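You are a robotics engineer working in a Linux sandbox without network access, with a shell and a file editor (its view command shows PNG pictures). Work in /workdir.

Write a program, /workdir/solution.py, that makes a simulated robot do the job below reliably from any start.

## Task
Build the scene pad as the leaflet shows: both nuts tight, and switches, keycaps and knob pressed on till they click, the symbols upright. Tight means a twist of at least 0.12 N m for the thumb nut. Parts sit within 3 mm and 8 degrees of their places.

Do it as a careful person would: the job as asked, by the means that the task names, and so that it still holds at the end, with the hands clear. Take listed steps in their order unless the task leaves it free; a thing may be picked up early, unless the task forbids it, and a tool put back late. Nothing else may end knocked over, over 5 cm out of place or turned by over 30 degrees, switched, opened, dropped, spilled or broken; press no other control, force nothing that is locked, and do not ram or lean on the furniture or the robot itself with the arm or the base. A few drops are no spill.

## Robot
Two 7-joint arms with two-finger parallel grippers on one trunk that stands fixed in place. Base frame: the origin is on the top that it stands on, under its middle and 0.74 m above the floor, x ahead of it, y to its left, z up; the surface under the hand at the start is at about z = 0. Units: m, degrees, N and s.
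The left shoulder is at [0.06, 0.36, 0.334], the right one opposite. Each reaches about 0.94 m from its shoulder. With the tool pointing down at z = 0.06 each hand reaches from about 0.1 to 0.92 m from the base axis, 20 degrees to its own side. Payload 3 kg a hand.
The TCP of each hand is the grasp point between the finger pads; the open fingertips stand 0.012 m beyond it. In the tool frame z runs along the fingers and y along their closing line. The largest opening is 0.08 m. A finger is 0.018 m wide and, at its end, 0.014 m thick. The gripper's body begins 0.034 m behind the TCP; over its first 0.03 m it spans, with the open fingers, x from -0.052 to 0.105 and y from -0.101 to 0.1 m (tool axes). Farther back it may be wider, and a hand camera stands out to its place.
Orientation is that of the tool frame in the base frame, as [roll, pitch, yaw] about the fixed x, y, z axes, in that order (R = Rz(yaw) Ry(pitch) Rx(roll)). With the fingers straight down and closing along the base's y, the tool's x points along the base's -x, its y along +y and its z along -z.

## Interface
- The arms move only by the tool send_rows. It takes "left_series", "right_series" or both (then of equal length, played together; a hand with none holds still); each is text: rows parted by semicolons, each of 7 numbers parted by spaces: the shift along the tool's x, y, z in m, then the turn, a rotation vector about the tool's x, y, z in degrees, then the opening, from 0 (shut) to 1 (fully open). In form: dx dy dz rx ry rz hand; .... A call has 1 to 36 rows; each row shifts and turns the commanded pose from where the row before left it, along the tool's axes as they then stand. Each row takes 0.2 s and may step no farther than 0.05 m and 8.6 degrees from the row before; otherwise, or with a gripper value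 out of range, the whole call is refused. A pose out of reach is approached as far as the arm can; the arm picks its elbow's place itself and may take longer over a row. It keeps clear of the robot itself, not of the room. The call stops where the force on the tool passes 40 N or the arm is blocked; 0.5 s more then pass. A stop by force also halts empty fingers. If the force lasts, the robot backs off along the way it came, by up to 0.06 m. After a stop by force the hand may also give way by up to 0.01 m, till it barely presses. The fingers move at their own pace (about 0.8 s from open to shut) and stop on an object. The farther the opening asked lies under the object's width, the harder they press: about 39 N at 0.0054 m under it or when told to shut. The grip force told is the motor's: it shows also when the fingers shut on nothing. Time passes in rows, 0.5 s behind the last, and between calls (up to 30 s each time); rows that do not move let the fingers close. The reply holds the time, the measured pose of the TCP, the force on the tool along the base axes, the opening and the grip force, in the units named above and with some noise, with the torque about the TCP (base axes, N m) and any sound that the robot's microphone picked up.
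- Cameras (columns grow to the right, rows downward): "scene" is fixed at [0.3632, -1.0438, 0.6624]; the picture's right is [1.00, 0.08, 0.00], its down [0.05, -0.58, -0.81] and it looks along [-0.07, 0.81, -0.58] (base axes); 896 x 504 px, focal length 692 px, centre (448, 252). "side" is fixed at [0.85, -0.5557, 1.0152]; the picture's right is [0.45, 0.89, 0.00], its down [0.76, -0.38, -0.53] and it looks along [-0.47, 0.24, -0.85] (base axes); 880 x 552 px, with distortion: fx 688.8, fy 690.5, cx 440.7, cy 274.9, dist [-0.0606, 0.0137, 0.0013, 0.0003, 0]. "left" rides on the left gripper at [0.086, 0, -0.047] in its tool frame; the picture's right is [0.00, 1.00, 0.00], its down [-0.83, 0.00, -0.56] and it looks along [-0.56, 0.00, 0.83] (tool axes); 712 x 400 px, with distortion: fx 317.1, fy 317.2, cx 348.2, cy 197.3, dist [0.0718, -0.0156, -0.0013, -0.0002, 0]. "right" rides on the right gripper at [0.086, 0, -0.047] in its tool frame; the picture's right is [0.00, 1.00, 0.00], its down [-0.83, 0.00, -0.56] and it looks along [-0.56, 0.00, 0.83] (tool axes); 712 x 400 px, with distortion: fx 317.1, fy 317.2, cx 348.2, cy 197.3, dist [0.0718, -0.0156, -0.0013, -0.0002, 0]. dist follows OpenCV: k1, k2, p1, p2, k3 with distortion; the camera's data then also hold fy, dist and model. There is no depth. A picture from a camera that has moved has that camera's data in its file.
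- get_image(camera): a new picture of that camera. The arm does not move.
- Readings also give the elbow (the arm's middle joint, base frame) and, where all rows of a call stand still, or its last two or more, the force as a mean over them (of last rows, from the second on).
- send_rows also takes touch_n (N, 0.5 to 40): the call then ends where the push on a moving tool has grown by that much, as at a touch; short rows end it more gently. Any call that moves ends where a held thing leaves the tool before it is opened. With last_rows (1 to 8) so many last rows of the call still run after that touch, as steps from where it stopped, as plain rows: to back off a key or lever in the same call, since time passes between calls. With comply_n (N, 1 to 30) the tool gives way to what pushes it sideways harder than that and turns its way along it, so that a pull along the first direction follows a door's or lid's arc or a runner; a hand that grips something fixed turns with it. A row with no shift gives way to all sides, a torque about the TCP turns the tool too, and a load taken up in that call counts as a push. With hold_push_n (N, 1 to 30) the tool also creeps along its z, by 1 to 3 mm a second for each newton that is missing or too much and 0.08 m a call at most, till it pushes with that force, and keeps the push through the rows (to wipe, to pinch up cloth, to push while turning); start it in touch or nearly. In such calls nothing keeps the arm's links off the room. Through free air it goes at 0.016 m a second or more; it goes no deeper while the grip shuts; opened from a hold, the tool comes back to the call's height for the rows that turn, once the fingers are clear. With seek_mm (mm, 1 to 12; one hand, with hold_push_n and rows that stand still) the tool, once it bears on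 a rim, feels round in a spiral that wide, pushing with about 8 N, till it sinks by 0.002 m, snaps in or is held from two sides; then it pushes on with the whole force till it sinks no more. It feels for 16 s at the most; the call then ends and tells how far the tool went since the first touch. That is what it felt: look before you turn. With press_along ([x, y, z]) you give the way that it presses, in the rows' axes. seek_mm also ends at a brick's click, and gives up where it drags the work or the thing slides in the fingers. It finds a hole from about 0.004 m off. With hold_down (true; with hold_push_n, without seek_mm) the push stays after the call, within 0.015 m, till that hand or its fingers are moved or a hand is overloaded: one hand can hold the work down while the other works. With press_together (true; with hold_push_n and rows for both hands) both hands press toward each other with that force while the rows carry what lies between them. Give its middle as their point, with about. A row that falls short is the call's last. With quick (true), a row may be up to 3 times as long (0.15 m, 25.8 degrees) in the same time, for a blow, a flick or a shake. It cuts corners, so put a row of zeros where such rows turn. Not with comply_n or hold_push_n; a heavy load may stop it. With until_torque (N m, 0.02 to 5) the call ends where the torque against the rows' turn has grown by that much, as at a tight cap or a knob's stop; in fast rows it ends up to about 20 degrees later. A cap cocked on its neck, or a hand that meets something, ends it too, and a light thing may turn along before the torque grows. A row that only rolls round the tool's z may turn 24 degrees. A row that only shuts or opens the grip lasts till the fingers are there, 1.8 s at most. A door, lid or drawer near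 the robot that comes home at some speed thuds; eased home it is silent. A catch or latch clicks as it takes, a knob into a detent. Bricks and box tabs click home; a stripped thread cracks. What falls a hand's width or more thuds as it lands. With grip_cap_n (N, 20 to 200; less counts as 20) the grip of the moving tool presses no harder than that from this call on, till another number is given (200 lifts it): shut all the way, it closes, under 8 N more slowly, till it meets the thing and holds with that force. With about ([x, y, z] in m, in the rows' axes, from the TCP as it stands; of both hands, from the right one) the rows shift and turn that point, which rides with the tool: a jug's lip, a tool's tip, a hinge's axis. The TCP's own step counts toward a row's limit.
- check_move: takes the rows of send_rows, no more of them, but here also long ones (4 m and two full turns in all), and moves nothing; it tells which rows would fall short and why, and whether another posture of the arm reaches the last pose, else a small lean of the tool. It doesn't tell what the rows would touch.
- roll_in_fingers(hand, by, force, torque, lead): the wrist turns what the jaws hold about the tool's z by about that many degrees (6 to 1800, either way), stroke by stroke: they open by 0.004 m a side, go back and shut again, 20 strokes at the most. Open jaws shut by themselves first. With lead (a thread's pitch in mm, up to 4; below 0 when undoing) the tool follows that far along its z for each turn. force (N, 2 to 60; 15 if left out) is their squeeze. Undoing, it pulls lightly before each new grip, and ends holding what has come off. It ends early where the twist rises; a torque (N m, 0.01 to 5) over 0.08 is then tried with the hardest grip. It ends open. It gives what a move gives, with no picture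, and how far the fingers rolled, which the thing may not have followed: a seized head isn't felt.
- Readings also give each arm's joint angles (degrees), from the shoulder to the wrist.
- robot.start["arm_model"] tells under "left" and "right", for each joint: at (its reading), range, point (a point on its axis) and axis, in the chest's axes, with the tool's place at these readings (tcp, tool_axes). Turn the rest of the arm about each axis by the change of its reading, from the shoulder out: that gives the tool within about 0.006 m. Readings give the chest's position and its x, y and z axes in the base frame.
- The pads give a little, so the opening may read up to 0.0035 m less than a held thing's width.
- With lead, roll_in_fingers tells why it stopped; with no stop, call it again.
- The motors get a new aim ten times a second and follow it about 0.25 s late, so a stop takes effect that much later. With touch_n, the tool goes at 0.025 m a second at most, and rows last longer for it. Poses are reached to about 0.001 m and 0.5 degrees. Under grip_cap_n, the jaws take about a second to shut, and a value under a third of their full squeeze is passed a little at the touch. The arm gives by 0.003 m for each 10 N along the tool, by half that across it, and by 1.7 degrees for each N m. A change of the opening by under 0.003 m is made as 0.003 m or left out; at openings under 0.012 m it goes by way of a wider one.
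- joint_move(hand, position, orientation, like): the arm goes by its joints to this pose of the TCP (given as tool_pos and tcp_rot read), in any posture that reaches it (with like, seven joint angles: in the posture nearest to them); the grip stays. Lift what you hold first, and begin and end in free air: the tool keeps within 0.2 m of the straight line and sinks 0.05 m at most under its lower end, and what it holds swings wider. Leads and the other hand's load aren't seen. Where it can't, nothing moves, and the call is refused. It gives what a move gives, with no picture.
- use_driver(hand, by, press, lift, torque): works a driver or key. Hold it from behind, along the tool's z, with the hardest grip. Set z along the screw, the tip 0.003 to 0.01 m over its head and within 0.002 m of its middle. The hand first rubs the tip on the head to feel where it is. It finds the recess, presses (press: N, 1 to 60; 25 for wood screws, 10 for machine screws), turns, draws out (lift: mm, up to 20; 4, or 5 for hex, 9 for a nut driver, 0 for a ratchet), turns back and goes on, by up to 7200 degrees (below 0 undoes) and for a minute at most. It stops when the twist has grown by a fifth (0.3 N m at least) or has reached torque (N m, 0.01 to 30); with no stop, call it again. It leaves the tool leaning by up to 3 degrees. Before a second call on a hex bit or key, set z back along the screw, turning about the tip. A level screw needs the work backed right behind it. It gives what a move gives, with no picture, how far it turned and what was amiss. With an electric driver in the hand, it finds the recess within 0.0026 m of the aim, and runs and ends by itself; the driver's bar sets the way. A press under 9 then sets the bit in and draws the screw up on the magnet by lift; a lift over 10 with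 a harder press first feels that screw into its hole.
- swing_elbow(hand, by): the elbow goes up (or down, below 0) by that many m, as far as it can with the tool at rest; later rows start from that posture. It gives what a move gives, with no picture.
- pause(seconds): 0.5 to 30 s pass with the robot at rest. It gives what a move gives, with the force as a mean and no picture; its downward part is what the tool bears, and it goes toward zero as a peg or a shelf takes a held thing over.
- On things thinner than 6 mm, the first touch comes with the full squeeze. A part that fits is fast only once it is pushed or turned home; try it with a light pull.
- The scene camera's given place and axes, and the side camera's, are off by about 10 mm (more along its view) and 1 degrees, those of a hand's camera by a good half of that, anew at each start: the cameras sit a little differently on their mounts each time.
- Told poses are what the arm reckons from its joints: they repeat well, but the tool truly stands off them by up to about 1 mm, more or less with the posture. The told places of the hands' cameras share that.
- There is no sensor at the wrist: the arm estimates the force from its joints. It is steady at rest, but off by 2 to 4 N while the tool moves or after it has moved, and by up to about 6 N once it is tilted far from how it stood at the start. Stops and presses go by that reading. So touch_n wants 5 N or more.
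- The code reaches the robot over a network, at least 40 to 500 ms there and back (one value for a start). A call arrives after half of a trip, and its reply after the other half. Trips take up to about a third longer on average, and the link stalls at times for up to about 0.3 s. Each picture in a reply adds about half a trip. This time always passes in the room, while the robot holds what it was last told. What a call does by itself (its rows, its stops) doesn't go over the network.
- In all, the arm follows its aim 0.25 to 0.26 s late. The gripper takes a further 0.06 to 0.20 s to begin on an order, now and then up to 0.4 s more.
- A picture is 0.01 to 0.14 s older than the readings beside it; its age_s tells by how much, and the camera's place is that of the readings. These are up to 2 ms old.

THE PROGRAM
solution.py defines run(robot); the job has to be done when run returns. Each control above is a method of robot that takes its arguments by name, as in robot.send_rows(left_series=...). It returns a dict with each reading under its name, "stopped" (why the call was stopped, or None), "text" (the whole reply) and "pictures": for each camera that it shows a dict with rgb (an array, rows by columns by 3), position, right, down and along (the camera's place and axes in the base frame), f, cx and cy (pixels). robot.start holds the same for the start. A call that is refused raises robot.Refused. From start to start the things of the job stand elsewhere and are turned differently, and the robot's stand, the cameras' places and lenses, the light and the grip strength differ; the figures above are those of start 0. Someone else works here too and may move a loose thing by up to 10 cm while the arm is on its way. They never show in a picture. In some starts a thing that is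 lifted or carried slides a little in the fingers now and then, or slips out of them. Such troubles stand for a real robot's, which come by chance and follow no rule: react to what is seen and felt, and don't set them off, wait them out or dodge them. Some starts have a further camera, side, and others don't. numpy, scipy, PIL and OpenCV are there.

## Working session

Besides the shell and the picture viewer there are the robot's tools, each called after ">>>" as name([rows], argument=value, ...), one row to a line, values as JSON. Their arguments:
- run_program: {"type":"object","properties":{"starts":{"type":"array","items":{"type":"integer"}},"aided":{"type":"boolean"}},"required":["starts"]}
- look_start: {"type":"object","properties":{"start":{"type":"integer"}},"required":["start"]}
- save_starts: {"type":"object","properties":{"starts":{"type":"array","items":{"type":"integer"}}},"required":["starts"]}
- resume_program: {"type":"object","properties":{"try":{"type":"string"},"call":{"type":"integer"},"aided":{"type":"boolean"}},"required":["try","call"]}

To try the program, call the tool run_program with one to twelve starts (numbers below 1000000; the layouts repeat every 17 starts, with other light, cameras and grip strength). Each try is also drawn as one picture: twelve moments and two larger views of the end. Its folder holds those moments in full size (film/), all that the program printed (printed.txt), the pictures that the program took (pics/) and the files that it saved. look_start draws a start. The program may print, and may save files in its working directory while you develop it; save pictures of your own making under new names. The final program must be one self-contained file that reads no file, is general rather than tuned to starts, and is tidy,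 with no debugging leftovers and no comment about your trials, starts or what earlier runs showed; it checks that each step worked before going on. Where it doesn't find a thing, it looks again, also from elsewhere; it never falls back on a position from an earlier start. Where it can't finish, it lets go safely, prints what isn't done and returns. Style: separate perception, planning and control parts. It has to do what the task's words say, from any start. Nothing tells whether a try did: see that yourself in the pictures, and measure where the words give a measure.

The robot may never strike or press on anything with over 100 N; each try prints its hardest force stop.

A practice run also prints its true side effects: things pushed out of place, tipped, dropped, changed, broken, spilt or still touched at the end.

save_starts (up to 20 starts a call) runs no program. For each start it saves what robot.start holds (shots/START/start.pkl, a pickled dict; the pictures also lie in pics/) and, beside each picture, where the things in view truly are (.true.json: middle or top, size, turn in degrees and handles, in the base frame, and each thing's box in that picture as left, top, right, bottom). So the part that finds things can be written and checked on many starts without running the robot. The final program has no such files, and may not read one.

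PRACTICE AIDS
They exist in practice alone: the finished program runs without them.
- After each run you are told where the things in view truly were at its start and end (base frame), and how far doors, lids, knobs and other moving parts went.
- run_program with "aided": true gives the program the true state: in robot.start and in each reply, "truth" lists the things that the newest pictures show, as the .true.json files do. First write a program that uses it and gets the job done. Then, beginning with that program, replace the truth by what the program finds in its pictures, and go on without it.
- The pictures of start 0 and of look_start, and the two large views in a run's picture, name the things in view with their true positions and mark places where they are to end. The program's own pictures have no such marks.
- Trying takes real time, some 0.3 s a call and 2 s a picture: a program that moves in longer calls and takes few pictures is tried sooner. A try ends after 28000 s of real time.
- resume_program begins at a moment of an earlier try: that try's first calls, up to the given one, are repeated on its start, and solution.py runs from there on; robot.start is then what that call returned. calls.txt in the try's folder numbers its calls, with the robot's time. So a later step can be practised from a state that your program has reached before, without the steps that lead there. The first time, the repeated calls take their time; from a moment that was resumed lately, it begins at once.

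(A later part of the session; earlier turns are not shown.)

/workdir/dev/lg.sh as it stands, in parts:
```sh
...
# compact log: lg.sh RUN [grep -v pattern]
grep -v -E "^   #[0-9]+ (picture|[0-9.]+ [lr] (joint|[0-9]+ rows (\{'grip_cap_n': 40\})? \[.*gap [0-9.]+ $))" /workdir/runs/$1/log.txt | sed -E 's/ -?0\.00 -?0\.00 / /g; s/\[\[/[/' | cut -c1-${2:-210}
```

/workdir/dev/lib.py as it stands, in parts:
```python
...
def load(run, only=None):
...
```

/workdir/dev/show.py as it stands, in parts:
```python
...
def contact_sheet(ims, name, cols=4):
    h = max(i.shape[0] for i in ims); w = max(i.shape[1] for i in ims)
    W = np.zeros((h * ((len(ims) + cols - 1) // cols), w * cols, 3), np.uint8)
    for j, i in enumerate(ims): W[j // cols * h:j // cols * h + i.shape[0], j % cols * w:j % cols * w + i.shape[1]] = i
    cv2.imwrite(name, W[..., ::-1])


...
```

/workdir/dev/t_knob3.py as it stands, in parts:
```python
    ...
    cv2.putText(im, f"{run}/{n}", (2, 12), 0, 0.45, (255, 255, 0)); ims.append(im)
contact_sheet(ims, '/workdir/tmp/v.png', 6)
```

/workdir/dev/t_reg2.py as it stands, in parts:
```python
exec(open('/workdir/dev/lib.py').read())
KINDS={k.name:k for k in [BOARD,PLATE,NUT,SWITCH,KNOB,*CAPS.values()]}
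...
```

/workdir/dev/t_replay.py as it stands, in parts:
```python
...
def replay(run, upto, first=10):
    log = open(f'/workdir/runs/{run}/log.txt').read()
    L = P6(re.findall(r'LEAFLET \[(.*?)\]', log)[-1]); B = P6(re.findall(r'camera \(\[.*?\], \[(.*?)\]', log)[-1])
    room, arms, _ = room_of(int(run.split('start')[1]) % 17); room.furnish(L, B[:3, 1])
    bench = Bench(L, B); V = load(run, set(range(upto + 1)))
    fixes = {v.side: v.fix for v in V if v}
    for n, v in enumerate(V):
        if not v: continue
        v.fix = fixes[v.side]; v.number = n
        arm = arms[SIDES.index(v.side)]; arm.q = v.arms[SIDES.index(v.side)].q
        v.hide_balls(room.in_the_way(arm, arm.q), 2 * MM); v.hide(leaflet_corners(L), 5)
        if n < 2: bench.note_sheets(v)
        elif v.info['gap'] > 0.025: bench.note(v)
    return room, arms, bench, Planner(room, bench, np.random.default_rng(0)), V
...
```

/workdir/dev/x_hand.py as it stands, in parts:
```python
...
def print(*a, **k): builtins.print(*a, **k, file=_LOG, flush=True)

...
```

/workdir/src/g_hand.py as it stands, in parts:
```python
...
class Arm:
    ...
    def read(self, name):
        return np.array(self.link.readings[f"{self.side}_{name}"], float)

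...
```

>>> run_program(starts=[0,1,2,3,4,5,6,7,8,9,10,12], aided=true)

```text
start 0: the program ran to its end; ended at 1464 s after 875 calls; force stops 0; side effects: none; picture: runs/047_start0/film.png
truly, at the start (base frame, m): scene pad board middle [0.399, -0.084, 0.012], turned -39.0 degrees; switch plate middle [0.204, 0.007, 0.015], turned -23.0 degrees; thumb nut middle [0.428, -0.256, 0.006], turned 136.0 degrees; thumb nut middle [0.505, -0.188, 0.006], turned 92.0 degrees; key switch middle [0.317, -0.329, 0.008], turned -54.0 degrees; key switch middle [0.395, -0.42, 0.008], turned 49.0 degrees; key switch middle [0.464, -0.313, 0.008], turned 138.0 degrees; key switch middle [0.433, -0.211, 0.008], turned -68.0 degrees; key switch middle [0.258, -0.416, 0.008], turned 111.0 degrees; key switch middle [0.223, -0.282, 0.008], turned 42.0 degrees; record keycap middle [0.217, -0.465, 0.005], turned -7.0 degrees; play keycap middle [0.55, -0.365, 0.005], turned 21.0 degrees; pause keycap middle [0.492, -0.407, 0.005], turned -6.0 degrees; stop keycap middle [0.399, -0.285, 0.005], turned 77.0 degrees; plus keycap middle [0.347, -0.402, 0.005], turned 143.0 degrees; minus keycap middle [0.555, -0.211, 0.005], turned 10.0 degrees
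truly, at the end (base frame, m): scene pad board middle [0.301, -0.194, 0.024], turned -45.0 degrees; switch plate middle [0.301, -0.194, 0.018], turned -45.0 degrees; thumb nut middle [0.428, -0.256, 0.006], turned 136.0 degrees; thumb nut middle [0.505, -0.188, 0.006], turned 92.0 degrees; key switch middle [0.301, -0.169, 0.023], turned -135.0 degrees; key switch middle [0.395, -0.42, 0.008], turned 49.0 degrees; key switch middle [0.464, -0.313, 0.008], turned 138.0 degrees; key switch middle [0.284, -0.152, 0.023], turned 45.0 degrees; key switch middle [0.258, -0.417, 0.008], turned 116.0 degrees; key switch middle [0.224, -0.412, 0.008], turned -70.0 degrees; record keycap middle [0.284, -0.152, 0.033], turned 136.0 degrees; play keycap middle [0.301, -0.169, 0.033], turned -44.0 degrees; pause keycap middle [0.492, -0.407, 0.005], turned -6.0 degrees; stop keycap middle [0.399, -0.285, 0.005], turned 77.0 degrees; plus keycap middle [0.347, -0.402, 0.005], turned 143.0 degrees; minus keycap middle [0.555, -0.211, 0.005], turned 10.0 degrees
ok board 155
ok plate 209
SABOTAGE record switch random t 242
Setback: the switch slipped out of the fingers.
ok record switch 307
SABOTAGE play switch low t 339
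Setback: the switch slipped out of the fingers.
ok play switch 441
SABOTAGE record cap hover t 536
Setback: the record slipped out of the fingers.
ok record cap 559
SABOTAGE play cap hover t 644
Setback: the play slipped out of the fingers.
ok play cap 672
SABOTAGE knob table t 779
Setback: the knob slipped out of the fingers.
SABOTAGE knob table t 1385
Setback: the knob slipped out of the fingers.
Setback: the knob isn't where it was.
Setback: the knob isn't where it was.
Setback: the knob isn't where it was.
Setback: a part lies out of reach.
Setback: a part lies out of reach.
FAILED knob

start 1: the program ran to its end; ended at 612 s after 417 calls; force stops 0; side effects: none; picture: runs/047_start1/film.png
truly, at the start (base frame, m): scene pad board middle [0.281, 0.378, 0.012], turned 52.0 degrees; switch plate middle [0.5, 0.301, 0.015], turned -134.0 degrees; thumb nut middle [0.325, 0.075, 0.006], turned -156.0 degrees; thumb nut middle [0.174, 0.118, 0.006], turned 171.0 degrees; key switch middle [0.375, 0.085, 0.008], turned 2.0 degrees; key switch middle [0.269, -0.013, 0.008], turned 82.0 degrees; key switch middle [0.112, 0.059, 0.008], turned -19.0 degrees; key switch middle [0.201, 0.23, 0.008], turned -178.0 degrees; record keycap middle [0.385, 0.286, 0.005], turned -98.0 degrees; play keycap middle [0.172, -0.02, 0.005], turned -25.0 degrees; pause keycap middle [0.144, -0.055, 0.005], turned -37.0 degrees; stop keycap middle [0.209, -0.055, 0.005], turned 101.0 degrees; plus keycap middle [0.398, 0.187, 0.005], turned 166.0 degrees; minus keycap middle [0.198, 0.303, 0.005], turned -107.0 degrees; volume knob middle [0.063, 0.052, 0.008], turned -125.0 degrees; leaflet middle [0.583, 0.047, 0.133], turned -143.0 degrees
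truly, at the end (base frame, m): scene pad board middle [0.301, 0.194, 0.024], turned -135.0 degrees; switch plate middle [0.243, 0.238, 0.003], turned -136.0 degrees; thumb nut middle [0.325, 0.075, 0.006], turned -156.0 degrees; thumb nut middle [0.174, 0.118, 0.006], turned 171.0 degrees; key switch middle [0.375, 0.085, 0.008], turned 2.0 degrees; key switch middle [0.269, -0.013, 0.008], turned 82.0 degrees; key switch middle [0.112, 0.059, 0.008], turned -19.0 degrees; key switch middle [0.359, 0.134, 0.008], turned -58.0 degrees; record keycap middle [0.385, 0.286, 0.005], turned -98.0 degrees; play keycap middle [0.172, -0.02, 0.005], turned -25.0 degrees; pause keycap middle [0.144, -0.055, 0.005], turned -37.0 degrees; stop keycap middle [0.209, -0.055, 0.005], turned 101.0 degrees; plus keycap middle [0.398, 0.187, 0.005], turned 166.0 degrees; minus keycap middle [0.25, 0.047, 0.005], turned -32.0 degrees; volume knob middle [0.063, 0.052, 0.008], turned -125.0 degrees; scene pad base middle [0.301, 0.194, 0.017], turned -135.0 degrees
Setback: the board isn't where it was.
Trying another way, as the left hand can't get at the board this way.
SABOTAGE board hover t 246
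Setback: the board slipped out of the fingers.
SABOTAGE board random t 325
Setback: the board slipped out of the fingers.
SABOTAGE board low t 354
Setback: the board slipped out of the fingers.
ok board 414
SABOTAGE plate hover t 441
Setback: the plate slipped out of the fingers.
Setback: the plate slipped out of the fingers.
Trying another way, as the right hand can't get at the switch this way.
Trying another way, as the right hand can't get at the switch this way.
Setback: a part lies out of reach.
Setback: a part lies out of reach.
Setback: a part lies out of reach.
Setback: a part lies out of reach.
Setback: a part lies out of reach.
FAILED plate

start 2: the program ran to its end; ended at 1240 s after 783 calls; force stops 0; side effects: pad knob is still touched; picture: runs/047_start2/film.png
truly, at the start (base frame, m): scene pad board middle [0.162, 0.097, 0.012], turned 126.0 degrees; switch plate middle [0.396, 0.053, 0.015], turned -97.0 degrees; thumb nut middle [0.361, -0.128, 0.006], turned 57.0 degrees; thumb nut middle [0.152, -0.181, 0.006], turned 160.0 degrees; key switch middle [0.055, -0.121, 0.008], turned 6.0 degrees; key switch middle [0.21, -0.261, 0.008], turned -79.0 degrees; key switch middle [0.423, -0.143, 0.008], turned -106.0 degrees; key switch middle [0.195, -0.162, 0.008], turned -18.0 degrees; key switch middle [0.266, -0.37, 0.008], turned -110.0 degrees; key switch middle [0.204, -0.198, 0.008], turned -80.0 degrees; record keycap middle [0.153, -0.262, 0.005], turned 172.0 degrees; play keycap middle [0.324, -0.429, 0.005], turned 5.0 degrees; pause keycap middle [0.101, -0.117, 0.005], turned -40.0 degrees; stop keycap middle [0.409, -0.196, 0.005], turned -161.0 degrees; plus keycap middle [0.225, -0.484, 0.005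], turned -136.0 degrees; minus keycap middle [0.333, -0.319, 0.005], turned 127.0 degrees
truly, at the end (base frame, m): scene pad board middle [0.276, -0.151, 0.024], turned -90.0 degrees; switch plate middle [0.275, -0.151, 0.018], turned -90.0 degrees; thumb nut middle [0.361, -0.128, 0.006], turned 57.0 degrees; thumb nut middle [0.152, -0.181, 0.006], turned 160.0 degrees; key switch middle [0.293, -0.133, 0.023], turned 0.0 degrees; key switch middle [0.21, -0.261, 0.008], turned -79.0 degrees; key switch middle [0.423, -0.143, 0.008], turned -106.0 degrees; key switch middle [0.293, -0.109, 0.023], turned -90.0 degrees; key switch middle [0.266, -0.37, 0.008], turned -110.0 degrees; key switch middle [0.381, -0.148, 0.008], turned 110.0 degrees; record keycap middle [0.293, -0.109, 0.033], turned 89.0 degrees; play keycap middle [0.293, -0.133, 0.033], turned -89.0 degrees; pause keycap middle [0.101, -0.117, 0.005], turned -40.0 degrees; stop keycap middle [0.409, -0.196, 0.005], turned -161.0 degrees; plus keycap middle [0.225, -0.484, 0.005], turned -136.0 degrees; minus keycap middle [0.333, -0.319, 0.005], turned 127.0 degrees
Setback: the board slipped out of the fingers.
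ok board 187
ok plate 244
SABOTAGE record switch low t 275
Setback: the switch slipped out of the fingers.
ok record switch 377
SABOTAGE play switch low t 411
Setback: the switch slipped out of the fingers.
ok play switch 533
SABOTAGE record cap table t 618
Setback: the record slipped out of the fingers.
ok record cap 795
SABOTAGE play cap hover t 881
Setback: the play slipped out of the fingers.
ok play cap 910
SABOTAGE knob table t 991
Setback: the knob slipped out of the fingers.
SABOTAGE knob random t 1097
Setback: the knob slipped out of the fingers.
ok knob 1240

start 3: the program ran to its end; ended at 424 s after 276 calls; force stops 0; side effects: none; picture: runs/047_start3/film.png
truly, at the start (base frame, m): scene pad board middle [0.197, 0.06, 0.012], turned -17.0 degrees; switch plate middle [0.345, 0.14, 0.015], turned -101.0 degrees; thumb nut middle [0.247, -0.239, 0.006], turned 48.0 degrees; thumb nut middle [0.075, -0.045, 0.006], turned -155.0 degrees; key switch middle [0.317, -0.126, 0.008], turned 77.0 degrees; key switch middle [0.312, -0.197, 0.008], turned -67.0 degrees; key switch middle [0.404, -0.082, 0.008], turned 78.0 degrees; key switch middle [0.185, -0.381, 0.008], turned -132.0 degrees; key switch middle [0.113, -0.141, 0.008], turned -113.0 degrees; key switch middle [0.047, -0.145, 0.008], turned 69.0 degrees; record keycap middle [0.245, -0.475, 0.005], turned -40.0 degrees; play keycap middle [0.307, -0.019, 0.005], turned 54.0 degrees; pause keycap middle [0.092, -0.19, 0.005], turned 51.0 degrees; stop keycap middle [0.358, -0.013, 0.005], turned -138.0 degrees; plus keycap middle [0.373, -0.213, 0.005], turned 123.0 degrees; minus keycap middle [0.33, -0.33, 0.005], turned 24.0 degrees
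truly, at the end (base frame, m): scene pad board middle [0.226, -0.099, 0.024], turned -90.0 degrees; switch plate middle [0.183, -0.166, 0.013], turned -89.0 degrees; thumb nut middle [0.075, -0.045, 0.006], turned -155.0 degrees; key switch middle [0.317, -0.126, 0.008], turned 77.0 degrees; key switch middle [0.312, -0.197, 0.008], turned -67.0 degrees; key switch middle [0.404, -0.082, 0.008], turned 78.0 degrees; key switch middle [0.185, -0.381, 0.008], turned -132.0 degrees; key switch middle [0.377, -0.14, 0.008], turned -90.0 degrees; key switch middle [0.047, -0.145, 0.008], turned 69.0 degrees; record keycap middle [0.245, -0.475, 0.005], turned -40.0 degrees; play keycap middle [0.307, -0.019, 0.005], turned 54.0 degrees; pause keycap middle [0.351, -0.08, 0.005], turned 91.0 degrees; stop keycap middle [0.358, -0.013, 0.005], turned -138.0 degrees; plus keycap middle [0.373, -0.213, 0.005], turned 123.0 degrees; minus keycap middle [0.33, -0.33, 0.005], turned 24.0 degrees; volume knob middle [0.116, -0.002, 0.01], turned -147.0 degrees
Setback: the board slipped out of the fingers.
ok board 231
SABOTAGE plate random t 260
Setback: the plate slipped out of the fingers.
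Setback: the knob slipped out of the fingers.
Setback: a part lies out of reach.
Setback: a part lies out of reach.
Setback: a part lies out of reach.
Setback: a part lies out of reach.
Setback: a part lies out of reach.
FAILED plate

start 4: the program ran to its end; ended at 1322 s after 866 calls; force stops 1, the hardest at 40 N; side effects: none; picture: runs/047_start4/film.png
truly, at the start (base frame, m): scene pad board middle [0.292, 0.008, 0.022], turned -99.0 degrees; switch plate middle [0.382, -0.007, 0.015], turned -99.0 degrees; thumb nut middle [0.193, -0.426, 0.006], turned -6.0 degrees; thumb nut middle [0.431, -0.505, 0.006], turned 161.0 degrees; key switch middle [0.347, -0.313, 0.008], turned 127.0 degrees; key switch middle [0.32, -0.452, 0.008], turned 169.0 degrees; key switch middle [0.366, -0.275, 0.008], turned -6.0 degrees; key switch middle [0.292, -0.412, 0.008], turned 111.0 degrees; key switch middle [0.427, -0.449, 0.008], turned -61.0 degrees; key switch middle [0.122, -0.575, 0.008], turned -152.0 degrees; record keycap middle [0.239, -0.386, 0.005], turned -61.0 degrees; play keycap middle [0.377, -0.475, 0.005], turned -75.0 degrees; pause keycap middle [0.395, -0.167, 0.005], turned -96.0 degrees; stop keycap middle [0.369, -0.382, 0.005], turned -124.0 degrees; plus keycap middle [0.157, -0.202, 0.005], turned -101.0 degrees; minus keycap middle [0.293, -0.53, 0.005], turned 35.0 degrees
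truly, at the end (base frame, m): scene pad board middle [0.26, -0.253, 0.024], turned -89.0 degrees; switch plate middle [0.26, -0.253, 0.018], turned -89.0 degrees; thumb nut middle [0.193, -0.426, 0.006], turned -6.0 degrees; thumb nut middle [0.431, -0.505, 0.006], turned 161.0 degrees; key switch middle [0.423, -0.134, 0.007], turned -6.0 degrees; key switch middle [0.277, -0.235, 0.023], turned 1.0 degrees; key switch middle [0.276, -0.211, 0.023], turned 1.0 degrees; key switch middle [0.292, -0.412, 0.008], turned 111.0 degrees; key switch middle [0.427, -0.449, 0.008], turned -61.0 degrees; key switch middle [0.122, -0.575, 0.008], turned -152.0 degrees; record keycap middle [0.276, -0.211, 0.033], turned -179.0 degrees; play keycap middle [0.277, -0.235, 0.033], turned -90.0 degrees; pause keycap middle [0.395, -0.167, 0.005], turned -96.0 degrees; stop keycap middle [0.369, -0.382, 0.005], turned -124.0 degrees; plus keycap middle [0.157, -0.202, 0.005], turned -101.0 degrees; minus keycap middle [0.293, -0.53, 0.005], turned 35.0 degrees
ok board 151
ok plate 217
SABOTAGE record switch table t 250
Setback: the switch slipped out of the fingers.
ok record switch 356
SABOTAGE play switch random t 387
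Setback: the switch slipped out of the fingers.
Trying another way, as the fingers missed the switch.
ok play switch 559
SABOTAGE record cap table t 631
Setback: the record slipped out of the fingers.
ok record cap 850
SABOTAGE play cap hover t 938
Setback: the play slipped out of the fingers.
ok play cap 967
SABOTAGE knob table t 1006
Setback: the knob slipped out of the fingers.
Setback: the right arm found no way.
Setback: the right arm found no way.
Setback: the right arm found no way.
Setback: the right arm found no way.
Setback: the right arm was stopped on its way.
Setback: the knob isn't where it was.
FAILED knob

start 5: the program ran to its end; ended at 460 s after 304 calls; force stops 0; side effects: none; picture: runs/047_start5/film.png
truly, at the start (base frame, m): scene pad board middle [0.117, -0.095, 0.012], turned -90.0 degrees; switch plate middle [0.296, 0.035, 0.015], turned -91.0 degrees; thumb nut middle [0.461, -0.039, 0.006], turned 53.0 degrees; thumb nut middle [0.18, 0.123, 0.006], turned -60.0 degrees; key switch middle [0.414, -0.129, 0.008], turned -111.0 degrees; key switch middle [0.199, -0.38, 0.008], turned 108.0 degrees; key switch middle [0.327, -0.375, 0.008], turned 165.0 degrees; key switch middle [0.352, -0.444, 0.008], turned 112.0 degrees; key switch middle [0.424, -0.339, 0.008], turned -159.0 degrees; key switch middle [0.454, -0.255, 0.008], turned -97.0 degrees; record keycap middle [0.364, -0.169, 0.005], turned 87.0 degrees; play keycap middle [0.108, -0.483, 0.005], turned -44.0 degrees; pause keycap middle [0.243, -0.407, 0.005], turned -53.0 degrees; stop keycap middle [0.245, -0.512, 0.005], turned -67.0 degrees; plus keycap middle [0.443, -0.495, 0.005], turned -152.0 degrees; minus keycap middle [0.411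, -0.072, 0.005], turned -40.0 degrees
truly, at the end (base frame, m): scene pad board middle [0.275, -0.149, 0.024], turned -90.0 degrees; switch plate middle [0.201, -0.182, 0.003], turned -93.0 degrees; thumb nut middle [0.461, -0.039, 0.006], turned 53.0 degrees; thumb nut middle [0.18, 0.123, 0.006], turned -60.0 degrees; key switch middle [0.414, -0.129, 0.008], turned -111.0 degrees; key switch middle [0.199, -0.38, 0.008], turned 108.0 degrees; key switch middle [0.327, -0.375, 0.008], turned 165.0 degrees; key switch middle [0.352, -0.444, 0.008], turned 112.0 degrees; key switch middle [0.424, -0.339, 0.008], turned -159.0 degrees; key switch middle [0.454, -0.255, 0.008], turned -97.0 degrees; record keycap middle [0.364, -0.169, 0.005], turned 87.0 degrees; play keycap middle [0.108, -0.483, 0.005], turned -44.0 degrees; pause keycap middle [0.243, -0.407, 0.005], turned -53.0 degrees; stop keycap middle [0.245, -0.512, 0.005], turned -67.0 degrees; plus keycap middle [0.443, -0.495, 0.005], turned -152.0 degrees; minus keycap middle [0.427, -0.19, 0.005], turned 0.0 degrees
SABOTAGE board hover t 132
Setback: the board slipped out of the fingers.
SABOTAGE board random t 161
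Setback: the board slipped out of the fingers.
SABOTAGE board low t 187
Setback: the board slipped out of the fingers.
ok board 349
SABOTAGE plate random t 375
Setback: the plate slipped out of the fingers.
SABOTAGE plate random t 442
Setback: the plate slipped out of the fingers.
Setback: a part lies out of reach.
Setback: a part lies out of reach.
Setback: a part lies out of reach.
Setback: a part lies out of reach.
Setback: a part lies out of reach.
FAILED plate

start 6: the program ran to its end; ended at 1752 s after 1065 calls; force stops 0; side effects: none; picture: runs/047_start6/film.png
truly, at the start (base frame, m): scene pad board middle [0.13, -0.166, 0.012], turned -98.0 degrees; switch plate middle [0.322, 0.006, 0.015], turned -92.0 degrees; thumb nut middle [0.347, -0.54, 0.006], turned -35.0 degrees; thumb nut middle [0.403, 0.05, 0.006], turned -98.0 degrees; key switch middle [0.094, -0.468, 0.008], turned 42.0 degrees; key switch middle [0.376, -0.432, 0.008], turned -113.0 degrees; key switch middle [0.306, -0.518, 0.008], turned -14.0 degrees; key switch middle [0.203, -0.414, 0.008], turned -42.0 degrees; key switch middle [0.402, -0.535, 0.008], turned -12.0 degrees; key switch middle [0.456, -0.507, 0.008], turned 111.0 degrees; record keycap middle [0.24, -0.543, 0.005], turned -154.0 degrees; play keycap middle [0.158, -0.588, 0.005], turned -101.0 degrees; pause keycap middle [0.331, -0.408, 0.005], turned 27.0 degrees; stop keycap middle [0.205, -0.148, 0.005], turned -59.0 degrees; plus keycap middle [0.186, -0.295, 0.005], turned 105.0 degrees; minus keycap middle [0.272, -0.418, 0.005], turned 103.0 degrees
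truly, at the end (base frame, m): scene pad board middle [0.277, -0.258, 0.024], turned -89.0 degrees; switch plate middle [0.277, -0.258, 0.018], turned -88.0 degrees; thumb nut middle [0.347, -0.54, 0.006], turned -35.0 degrees; thumb nut middle [0.403, 0.05, 0.006], turned -98.0 degrees; key switch middle [0.094, -0.468, 0.008], turned 42.0 degrees; key switch middle [0.376, -0.432, 0.008], turned -113.0 degrees; key switch middle [0.294, -0.24, 0.023], turned -88.0 degrees; key switch middle [0.294, -0.216, 0.023], turned 2.0 degrees; key switch middle [0.402, -0.535, 0.008], turned -12.0 degrees; key switch middle [0.456, -0.507, 0.008], turned 111.0 degrees; record keycap middle [0.294, -0.216, 0.033], turned 1.0 degrees; play keycap middle [0.294, -0.24, 0.033], turned -88.0 degrees; pause keycap middle [0.331, -0.408, 0.005], turned 27.0 degrees; stop keycap middle [0.386, -0.212, 0.005], turned 0.0 degrees; plus keycap middle [0.186, -0.295, 0.005], turned 105.0 degrees; minus keycap middle [0.272, -0.418, 0.005], turned 103.0 degrees
ok board 189
ok plate 264
Setback: the switch isn't where it was.
SABOTAGE record switch random t 436
Setback: the switch slipped out of the fingers.
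ok record switch 540
SABOTAGE play switch low t 630
Setback: the switch slipped out of the fingers.
ok play switch 806
SABOTAGE record cap random t 894
Setback: the record slipped out of the fingers.
Trying another way, as the left arm found no way.
Setback: the record slipped out of the fingers.
ok record cap 1069
Setback: the play slipped out of the fingers.
Setback: the place of the play is out of reach.
Setback: the play slipped out of the fingers.
ok play cap 1516
SABOTAGE knob table t 1547
Setback: the knob slipped out of the fingers.
Trying another way, as the fingers missed the knob.
Trying another way, as the fingers missed the knob.
Trying another way, as the fingers missed the knob.
Setback: the knob isn't where it was.
TIME LIMIT

start 7: the program ran to its end; ended at 485 s after 323 calls; force stops 0; side effects: none; picture: runs/047_start7/film.png
truly, at the start (base frame, m): scene pad board middle [0.155, 0.129, 0.012], turned -154.0 degrees; switch plate middle [0.394, 0.084, 0.015], turned -85.0 degrees; thumb nut middle [0.377, -0.43, 0.006], turned -163.0 degrees; thumb nut middle [0.119, -0.198, 0.006], turned 72.0 degrees; key switch middle [0.195, -0.161, 0.008], turned 14.0 degrees; key switch middle [0.29, -0.012, 0.008], turned -17.0 degrees; key switch middle [0.071, -0.181, 0.008], turned 39.0 degrees; key switch middle [0.282, -0.398, 0.008], turned 129.0 degrees; key switch middle [0.513, -0.462, 0.008], turned 39.0 degrees; key switch middle [0.294, -0.337, 0.008], turned -99.0 degrees; record keycap middle [0.314, -0.298, 0.005], turned 176.0 degrees; play keycap middle [0.197, -0.214, 0.005], turned 79.0 degrees; pause keycap middle [0.128, -0.251, 0.005], turned -96.0 degrees; stop keycap middle [0.388, -0.195, 0.005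], turned -29.0 degrees; plus keycap middle [0.256, -0.287, 0.005], turned 24.0 degrees; minus keycap middle [0.452, -0.176, 0.005], turned 18.0 degrees
truly, at the end (base frame, m): scene pad board middle [0.275, -0.15, 0.024], turned -90.0 degrees; switch plate middle [0.209, -0.146, 0.007], turned -89.0 degrees; thumb nut middle [0.377, -0.43, 0.006], turned -163.0 degrees; thumb nut middle [0.372, -0.07, 0.006], turned 162.0 degrees; key switch middle [0.17, -0.162, 0.008], turned -28.0 degrees; key switch middle [0.29, -0.012, 0.008], turned -17.0 degrees; key switch middle [0.071, -0.181, 0.008], turned 39.0 degrees; key switch middle [0.282, -0.398, 0.008], turned 129.0 degrees; key switch middle [0.513, -0.462, 0.008], turned 39.0 degrees; key switch middle [0.294, -0.337, 0.008], turned -99.0 degrees; record keycap middle [0.314, -0.298, 0.005], turned 176.0 degrees; play keycap middle [0.373, -0.129, 0.005], turned 94.0 degrees; pause keycap middle [0.36, -0.01, 0.005], turned 0.0 degrees; stop keycap middle [0.388, -0.195, 0.005], turned -29.0 degrees; plus keycap middle [0.256, -0.287, 0.005], turned 24.0 degrees; minus keycap middle [0.452, -0.176, 0.005], turned 18.0 degrees
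ok board 188
SABOTAGE plate hover t 216
Setback: the plate slipped out of the fingers.
Trying another way, as the left hand can't get at the pause this way.
Trying another way, as the left hand can't get at the pause this way.
Trying another way, as the left hand can't get at the pause this way.
Setback: a part lies out of reach.
Setback: a part lies out of reach.
Setback: a part lies out of reach.
Setback: a part lies out of reach.
Setback: a part lies out of reach.
Setback: a part lies out of reach.
FAILED plate

start 8: the program ran to its end; ended at 1752 s after 956 calls; force stops 0; side effects: none; picture: runs/047_start8/film.png
truly, at the start (base frame, m): scene pad board middle [0.202, 0.273, 0.012], turned -151.0 degrees; switch plate middle [0.5, 0.325, 0.015], turned -102.0 degrees; thumb nut middle [0.284, 0.318, 0.006], turned 59.0 degrees; thumb nut middle [0.178, 0.069, 0.006], turned -123.0 degrees; key switch middle [0.117, 0.013, 0.008], turned -58.0 degrees; key switch middle [0.12, 0.063, 0.008], turned 178.0 degrees; key switch middle [0.256, -0.072, 0.008], turned 169.0 degrees; key switch middle [0.357, 0.104, 0.008], turned 116.0 degrees; key switch middle [0.228, 0.03, 0.008], turned -44.0 degrees; key switch middle [0.072, 0.078, 0.008], turned 100.0 degrees; record keycap middle [0.44, 0.168, 0.005], turned 4.0 degrees; play keycap middle [-0.031, 0.104, 0.005], turned -67.0 degrees; pause keycap middle [0.129, -0.065, 0.005], turned -140.0 degrees; stop keycap middle [0.286, 0.041, 0.005], turned 87.0 degrees; plus keycap middle [0.469, 0.126, 0.005], turned -127.0 degrees; minus keycap middle [0.158, 0.129, 0.005], turned 101.0 degrees
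truly, at the end (base frame, m): scene pad board middle [0.301, 0.195, 0.024], turned -135.0 degrees; switch plate middle [0.3, 0.194, 0.018], turned -134.0 degrees; thumb nut middle [0.284, 0.318, 0.006], turned 59.0 degrees; thumb nut middle [0.178, 0.069, 0.006], turned -123.0 degrees; key switch middle [0.117, 0.013, 0.008], turned -58.0 degrees; key switch middle [0.363, 0.098, 0.007], turned 149.0 degrees; key switch middle [0.325, 0.195, 0.023], turned 45.0 degrees; key switch middle [0.36, 0.081, 0.008], turned 176.0 degrees; key switch middle [0.342, 0.212, 0.023], turned 46.0 degrees; key switch middle [0.072, 0.078, 0.008], turned 100.0 degrees; record keycap middle [0.342, 0.212, 0.033], turned -44.0 degrees; play keycap middle [-0.031, 0.104, 0.005], turned -67.0 degrees; pause keycap middle [0.129, -0.065, 0.005], turned -140.0 degrees; stop keycap middle [0.286, 0.041, 0.005], turned 87.0 degrees; plus keycap middle [0.469, 0.126, 0.005], turned -127.0 degrees; minus keycap middle [0.158, 0.129, 0.005], turned 101.0 degrees
Trying another way, as the right hand can't get at the board this way.
ok board 214
ok plate 284
SABOTAGE record switch low t 319
Setback: the switch slipped out of the fingers.
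ok record switch 478
SABOTAGE play switch table t 526
Setback: the switch slipped out of the fingers.
ok play switch 639
SABOTAGE record cap low t 676
Setback: the record slipped out of the fingers.
ok record cap 705
Setback: no play was found.
FAILED play cap
SABOTAGE knob table t 1349
Setback: the knob slipped out of the fingers.
Setback: the knob isn't where it was.
Setback: the knob isn't where it was.
TIME LIMIT

start 9: the program ran to its end; ended at 1751 s after 1237 calls; force stops 0; side effects: pad switch4 is still touched; picture: runs/047_start9/film.png
truly, at the start (base frame, m): scene pad board middle [0.07, 0.146, 0.012], turned 97.0 degrees; switch plate middle [0.363, 0.225, 0.015], turned -72.0 degrees; thumb nut middle [0.256, -0.164, 0.006], turned -44.0 degrees; thumb nut middle [0.165, -0.189, 0.006], turned -163.0 degrees; key switch middle [0.057, -0.205, 0.008], turned -146.0 degrees; key switch middle [0.371, -0.14, 0.008], turned 27.0 degrees; key switch middle [0.131, -0.264, 0.008], turned -165.0 degrees; key switch middle [0.373, -0.102, 0.008], turned -18.0 degrees; record keycap middle [0.114, -0.041, 0.005], turned -157.0 degrees; play keycap middle [0.399, -0.204, 0.005], turned -105.0 degrees; pause keycap middle [0.268, -0.24, 0.005], turned -145.0 degrees; stop keycap middle [0.143, -0.001, 0.005], turned 0.0 degrees; plus keycap middle [0.087, -0.082, 0.005], turned 142.0 degrees; volume knob middle [0.154, -0.074, 0.008], turned 25.0 degrees; leaflet middle [0.557, -0.018, 0.133], turned -83.0 degrees; parts rest middle [0.319, 0.211, 0.006], turned -72.0 degrees
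truly, at the end (base frame, m): scene pad board middle [0.225, 0.001, 0.024], turned -90.0 degrees; switch plate middle [0.279, -0.07, 0.011], turned -98.0 degrees; thumb nut middle [0.309, 0.061, 0.006], turned -45.0 degrees; thumb nut middle [0.165, -0.189, 0.006], turned -163.0 degrees; key switch middle [0.057, -0.205, 0.008], turned -146.0 degrees; key switch middle [0.263, -0.213, 0.008], turned 129.0 degrees; key switch middle [0.371, -0.14, 0.008], turned 27.0 degrees; key switch middle [0.131, -0.264, 0.008], turned -165.0 degrees; key switch middle [0.352, -0.081, 0.08], turned -90.0 degrees; key switch middle [0.368, 0.063, 0.008], turned 97.0 degrees; record keycap middle [0.114, -0.041, 0.005], turned -157.0 degrees; play keycap middle [0.399, -0.204, 0.005], turned -105.0 degrees; pause keycap middle [0.268, -0.24, 0.005], turned -145.0 degrees; stop keycap middle [0.143, -0.001, 0.005], turned 0.0 degrees; plus keycap middle [0.087, -0.082, 0.005], turned 142.0 degrees; minus keycap middle [0.251, -0.401, 0.005], turned 71.0 degrees
SABOTAGE board hover t 162
Setback: the board slipped out of the fingers.
SABOTAGE board random t 221
Setback: the board slipped out of the fingers.
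SABOTAGE board low t 334
Setback: the board slipped out of the fingers.
ok board 405
SABOTAGE plate random t 433
Setback: the plate slipped out of the fingers.
SABOTAGE plate hover t 468
Setback: the plate slipped out of the fingers.
SABOTAGE plate low t 500
Setback: the plate slipped out of the fingers.
SABOTAGE plate random t 534
Setback: the plate slipped out of the fingers.
Setback: the free spot is taken.
Setback: the plate couldn't be taken.
TIME LIMIT

start 10: the program ran to its end; ended at 1110 s after 654 calls; force stops 0; side effects: none; picture: runs/047_start10/film.png
truly, at the start (base frame, m): scene pad board middle [0.194, 0.253, 0.016], turned 168.0 degrees; switch plate middle [0.323, 0.208, 0.015], turned -116.0 degrees; thumb nut middle [0.332, 0.069, 0.006], turned 174.0 degrees; thumb nut middle [0.027, -0.161, 0.006], turned -148.0 degrees; key switch middle [0.071, -0.169, 0.008], turned 129.0 degrees; key switch middle [0.131, -0.271, 0.008], turned -152.0 degrees; key switch middle [0.348, -0.305, 0.008], turned 162.0 degrees; key switch middle [0.048, 0.073, 0.008], turned -149.0 degrees; key switch middle [0.362, -0.37, 0.008], turned 118.0 degrees; key switch middle [0.4, 0.072, 0.008], turned -132.0 degrees; record keycap middle [0.211, -0.198, 0.005], turned -107.0 degrees; play keycap middle [0.117, 0.054, 0.005], turned 167.0 degrees; pause keycap middle [0.238, -0.371, 0.005], turned 57.0 degrees; stop keycap middle [0.131, -0.022, 0.005], turned 87.0 degrees; plus keycap middle [0.179, -0.148, 0.005], turned 171.0 degrees; minus keycap middle [0.169, -0.216, 0.005], turned 39.0 degrees
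truly, at the end (base frame, m): scene pad board middle [0.226, 0.0, 0.024], turned -90.0 degrees; switch plate middle [0.225, 0.0, 0.018], turned -90.0 degrees; thumb nut middle [0.332, 0.069, 0.006], turned 174.0 degrees; thumb nut middle [0.027, -0.161, 0.006], turned -148.0 degrees; key switch middle [0.071, -0.169, 0.008], turned 129.0 degrees; key switch middle [0.131, -0.271, 0.008], turned -152.0 degrees; key switch middle [0.348, -0.305, 0.008], turned 162.0 degrees; key switch middle [0.362, -0.37, 0.008], turned 118.0 degrees; record keycap middle [0.243, 0.042, 0.033], turned 90.0 degrees; play keycap middle [0.242, 0.018, 0.033], turned -90.0 degrees; pause keycap middle [0.238, -0.371, 0.005], turned 57.0 degrees; stop keycap middle [0.131, -0.022, 0.005], turned 87.0 degrees; plus keycap middle [0.179, -0.148, 0.005], turned 171.0 degrees; minus keycap middle [0.169, -0.216, 0.005], turned 39.0 degrees; volume knob middle [0.337, -0.032, 0.01], turned 49.0 degrees; scene pad base middle [0.225, 0.0, 0.017], turned -90.0 degrees
ok board 193
ok plate 243
SABOTAGE record switch table t 321
Setback: the switch slipped out of the fingers.
ok record switch 440
SABOTAGE play switch low t 474
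Setback: the switch slipped out of the fingers.
ok play switch 510
SABOTAGE record cap table t 556
Setback: the record slipped out of the fingers.
ok record cap 771
SABOTAGE play cap hover t 808
Setback: the play slipped out of the fingers.
ok play cap 832
SABOTAGE knob table t 867
Setback: the knob slipped out of the fingers.
Setback: a part lies out of reach.
Setback: the knob slipped out of the fingers.
Trying another way, as the fingers met something at the knob.
Setback: the knob isn't where it was.
Setback: a part lies out of reach.
Trying another way, as the fingers met something at the knob.
Setback: the knob isn't where it was.
Setback: the knob isn't where it was.
FAILED knob

start 12: the program ran to its end; ended at 1060 s after 657 calls; force stops 0; side effects: none; picture: runs/047_start12/film.png
truly, at the start (base frame, m): scene pad board middle [0.066, 0.212, 0.012], turned -153.0 degrees; switch plate middle [0.286, 0.228, 0.015], turned -88.0 degrees; thumb nut middle [0.259, -0.267, 0.006], turned 157.0 degrees; thumb nut middle [0.204, -0.306, 0.006], turned 109.0 degrees; key switch middle [0.083, -0.083, 0.008], turned 100.0 degrees; key switch middle [0.123, -0.062, 0.008], turned -73.0 degrees; key switch middle [0.065, 0.052, 0.008], turned 24.0 degrees; key switch middle [0.322, -0.198, 0.008], turned -61.0 degrees; key switch middle [0.253, -0.178, 0.008], turned -29.0 degrees; key switch middle [0.038, -0.199, 0.008], turned -11.0 degrees; record keycap middle [0.267, -0.224, 0.005], turned -87.0 degrees; play keycap middle [0.321, -0.041, 0.005], turned 93.0 degrees; pause keycap middle [0.247, -0.36, 0.005], turned -7.0 degrees; stop keycap middle [0.267, -0.131, 0.005], turned 14.0 degrees; plus keycap middle [0.361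, -0.229, 0.005], turned 42.0 degrees; minus keycap middle [0.313, -0.321, 0.005], turned -115.0 degrees
truly, at the end (base frame, m): scene pad board middle [0.227, 0.0, 0.024], turned -89.0 degrees; switch plate middle [0.227, 0.0, 0.018], turned -89.0 degrees; thumb nut middle [0.259, -0.267, 0.006], turned 157.0 degrees; thumb nut middle [0.204, -0.306, 0.006], turned 109.0 degrees; key switch middle [0.062, -0.146, 0.008], turned 102.0 degrees; key switch middle [0.244, 0.042, 0.023], turned 1.0 degrees; key switch middle [0.065, 0.052, 0.008], turned 24.0 degrees; key switch middle [0.244, 0.018, 0.023], turned -89.0 degrees; key switch middle [0.337, -0.122, 0.008], turned -28.0 degrees; key switch middle [0.038, -0.199, 0.008], turned -11.0 degrees; record keycap middle [0.244, 0.042, 0.033], turned -89.0 degrees; play keycap middle [0.244, 0.018, 0.033], turned -89.0 degrees; pause keycap middle [0.247, -0.36, 0.005], turned -7.0 degrees; stop keycap middle [0.358, -0.06, 0.005], turned 0.0 degrees; plus keycap middle [0.361, -0.229, 0.005], turned 42.0 degrees; minus keycap middle [0.313, -0.321, 0.005], turned -115.0 degrees
ok board 199
ok plate 257
SABOTAGE record switch low t 292
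Setback: the switch slipped out of the fingers.
ok record switch 322
SABOTAGE play switch table t 365
Setback: the switch slipped out of the fingers.
ok play switch 577
SABOTAGE record cap hover t 610
Setback: the record slipped out of the fingers.
ok record cap 635
SABOTAGE play cap hover t 706
Setback: the play slipped out of the fingers.
ok play cap 723
SABOTAGE knob table t 754
Setback: the knob slipped out of the fingers.
SABOTAGE knob low t 878
Setback: the knob slipped out of the fingers.
ok knob 1060
```

```bash
cd /workdir; for s in 1 3 5 7 9; do echo "== $s"; grep -v "^   #\|^  fit\|< outlook\|< touch\|> examine\|< examine" runs/047_start$s/log.txt | sed -E 's/Plan\(([0-9]+) (.) [^)]*\)/\1\2/g' | awk '/SABOTAGE plate/{n=NR} {a[NR]=$0} END{for(i=n;i<n+14;i++)print a[i]}' | cut -c1-150; done
```

```text
== 1
SABOTAGE plate hover
! SETBACK in mount the plate slipped out of the fingers
> recover () 
> mount (plate) 
> find (plate) 
< next_to_search [0.328 0.108 0.   ] 0.0s
  discover plate 72 [290.23 198.04 24.33 | 24.05 -5.98 -122.03] 0.99/166 from [297.18 205.17 8.00 | 0.00 0.00 60.00]
< find (plate, [290.23 198.04 24.33 | 24.05 -5.98 -122.03]) 1.0s
< to_seat () 0.0s
< to_seat (48r, 60r, 256l) 0.1s
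< to_seat (43r, 65r, 242l) 0.1s
< aside (29r, 49r, 216l) 0.7s
< out_of_corner (29r, 49r, 216l) 0.9s
> move_aside (plate, [290.23 198.04 24.33 | 24.05 -5.98 -122.03], (29r, 49r, 216l)) 
== 3
SABOTAGE plate random
! SETBACK in mount the plate slipped out of the fingers
> recover () 
> mount (plate) 
> find (plate) 
< next_to_search [ 0.304 -0.14   0.   ] 0.0s
  discover plate 35 [182.75 -166.66 11.82 | 21.07 0.65 -89.10] 0.97/154 from [185.55 -171.21 8.00 | 0.00 0.00 90.00]
< find (plate, [182.75 -166.66 11.82 | 21.07 0.65 -89.10]) 0.9s
< to_seat () 0.0s
< out_of_corner () 0.0s
> make_room ([182.75 -166.66 11.82 | 21.07 0.65 -89.10]) 
  discover switch 36 [112.62 -141.10 0.51 | 0.00 -0.00 67.20] 0.72/70 from [114.25 -140.73 0.00 | 0.00 0.00 0.00]
< aside (19l, 19l, 19l ..5) 0.1s
< out_of_corner (19l, 19l, 19l ..5) 0.4s
== 5
SABOTAGE plate random
! SETBACK in mount the plate slipped out of the fingers
> recover () 
> mount (plate) 
> find (plate) 
< next_to_search [ 0.196 -0.151  0.   ] 0.0s
< next_to_search [ 0.236 -0.311  0.   ] 0.0s
< next_to_search [0.236 0.009 0.   ] 0.0s
< next_to_search [ 0.116 -0.271  0.   ] 0.0s
< next_to_search [ 0.076 -0.031  0.   ] 0.0s
  discover plate 68 [200.32 -182.54 0.65 | 3.70 -0.12 -93.02] 0.73/166 from [203.55 -180.35 8.00 | 0.00 0.00 90.00]
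< find (plate, [200.32 -182.54 0.65 | 3.70 -0.12 -93.02]) 2.3s
< to_seat () 0.0s
< out_of_corner () 0.0s
== 7
SABOTAGE plate hover
! SETBACK in mount the plate slipped out of the fingers
> recover () 
> mount (plate) 
> find (plate) 
< next_to_search [ 0.355 -0.109 -0.   ] 0.0s
  discover plate 33 [210.48 -145.98 4.45 | 9.41 -0.31 -89.18] 0.89/166 from [212.09 -149.62 8.00 | 0.00 0.00 90.00]
< find (plate, [210.48 -145.98 4.45 | 9.41 -0.31 -89.18]) 0.9s
< to_seat () 0.0s
< out_of_corner () 0.0s
> make_room ([210.48 -145.98 4.45 | 9.41 -0.31 -89.18]) 
  discover switch 34 [188.40 -162.85 -0.01 | -0.00 0.00 -1.37] 0.24/69 from [200.11 -158.38 0.00 | 0.00 0.00 0.00]
  discover play 35 [208.96 -194.92 -0.05 | -0.00 0.00 -5.98] 0.07/77 from [202.11 -210.38 0.00 | 0.00 0.00 0.00]
  discover play 36 [159.99 -210.74 -0.63 | -0.00 0.00 12.13] 0.85/77 from [163.65 -205.68 0.00 | 0.00 0.00 0.00]
== 9
SABOTAGE plate random
! SETBACK in mount the plate slipped out of the fingers
> recover () 
> mount (plate) 
> find (plate) 
< next_to_search [ 0.305 -0.04   0.   ] 0.0s
  discover plate 80 [278.73 -69.52 9.46 | -17.25 0.36 -97.70] 0.98/153 from [276.21 -74.22 8.00 | 0.00 0.00 84.00]
< find (plate, [278.73 -69.52 9.46 | -17.25 0.36 -97.70]) 0.8s
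< to_seat () 0.0s
< out_of_corner () 0.0s
> make_room ([278.73 -69.52 9.46 | -17.25 0.36 -97.70]) 
  discover nut 81 [256.26 -164.77 -0.46 | 0.00 0.00 0.00] 0.90/36 from [256.09 -162.39 0.00 | 0.00 0.00 0.00]
< aside (8l, 12l, 13l ..16) 0.2s
< out_of_corner (8l, 12l, 13l ..16) 0.4s
```

```bash
cd /workdir; cat > dev/t_plate.py <<'E'
exec(open('/workdir/dev/lib.py').read())
import re
ims = []
for s in (1, 3, 5, 7, 9):
    run = f'047_start{s}'; log = open(f'/workdir/runs/{run}/log.txt').read()
    for m in re.finditer(r'(SABOTAGE plate \w+|the plate slipped)[\s\S]*?discover plate (\d+) (\[.*?\]) (\S+)', log):
        n = int(m[2]); v = load(run, {n})[n]; print(run, m[1], n, m[3], m[4], [(t.get('tilt'), t['centre']) for t in v.info['truth'] if 'plate' in t['name']])
        im = cv2.resize(v.rgb[40:360, 140:570].astype(np.uint8), None, fx=0.75, fy=0.75); cv2.putText(im, f"{s}/{n}", (2, 12), 0, 0.45, (255, 255, 0)); ims.append(im)
contact_sheet(ims, '/workdir/tmp/v.png', 4)
E
python dev/t_plate.py
```

```text
047_start1 SABOTAGE plate hover 72 [290.23 198.04 24.33 | 24.05 -5.98 -122.03] 0.99/166 [(25, [0.29, 0.2, 0.026])]
047_start1 the plate slipped 76 [241.10 238.00 -0.95 | 2.35 -0.73 -135.46] 0.78/166 [(0, [0.243, 0.238, 0.003])]
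047_start3 SABOTAGE plate random 35 [182.75 -166.66 11.82 | 21.07 0.65 -89.10] 0.97/154 [(21, [0.183, -0.166, 0.013])]
047_start5 SABOTAGE plate random 53 [347.56 -81.20 9.37 | -7.72 -4.06 -116.36] 0.99/166 [(9, [0.347, -0.08, 0.012])]
047_start5 SABOTAGE plate random 68 [200.32 -182.54 0.65 | 3.70 -0.12 -93.02] 0.73/166 [(0, [0.201, -0.182, 0.003])]
047_start7 SABOTAGE plate hover 33 [210.48 -145.98 4.45 | 9.41 -0.31 -89.18] 0.89/166 [(8, [0.209, -0.146, 0.007])]
047_start9 SABOTAGE plate random 65 [215.95 78.88 15.90 | 2.57 0.14 -98.71] 0.74/166 [(0, [0.216, 0.079, 0.018])]
047_start9 SABOTAGE plate hover 70 [208.31 0.38 22.37 | 20.12 -8.67 -71.25] 0.90/166 [(22, [0.206, 0.001, 0.024])]
047_start9 SABOTAGE plate low 75 [215.38 -2.41 20.69 | 0.89 -3.39 -81.65] 0.88/165 [(3, [0.215, -0.002, 0.023])]
047_start9 SABOTAGE plate random 80 [278.73 -69.52 9.46 | -17.25 0.36 -97.70] 0.98/153 [(17, [0.279, -0.07, 0.011])]
```

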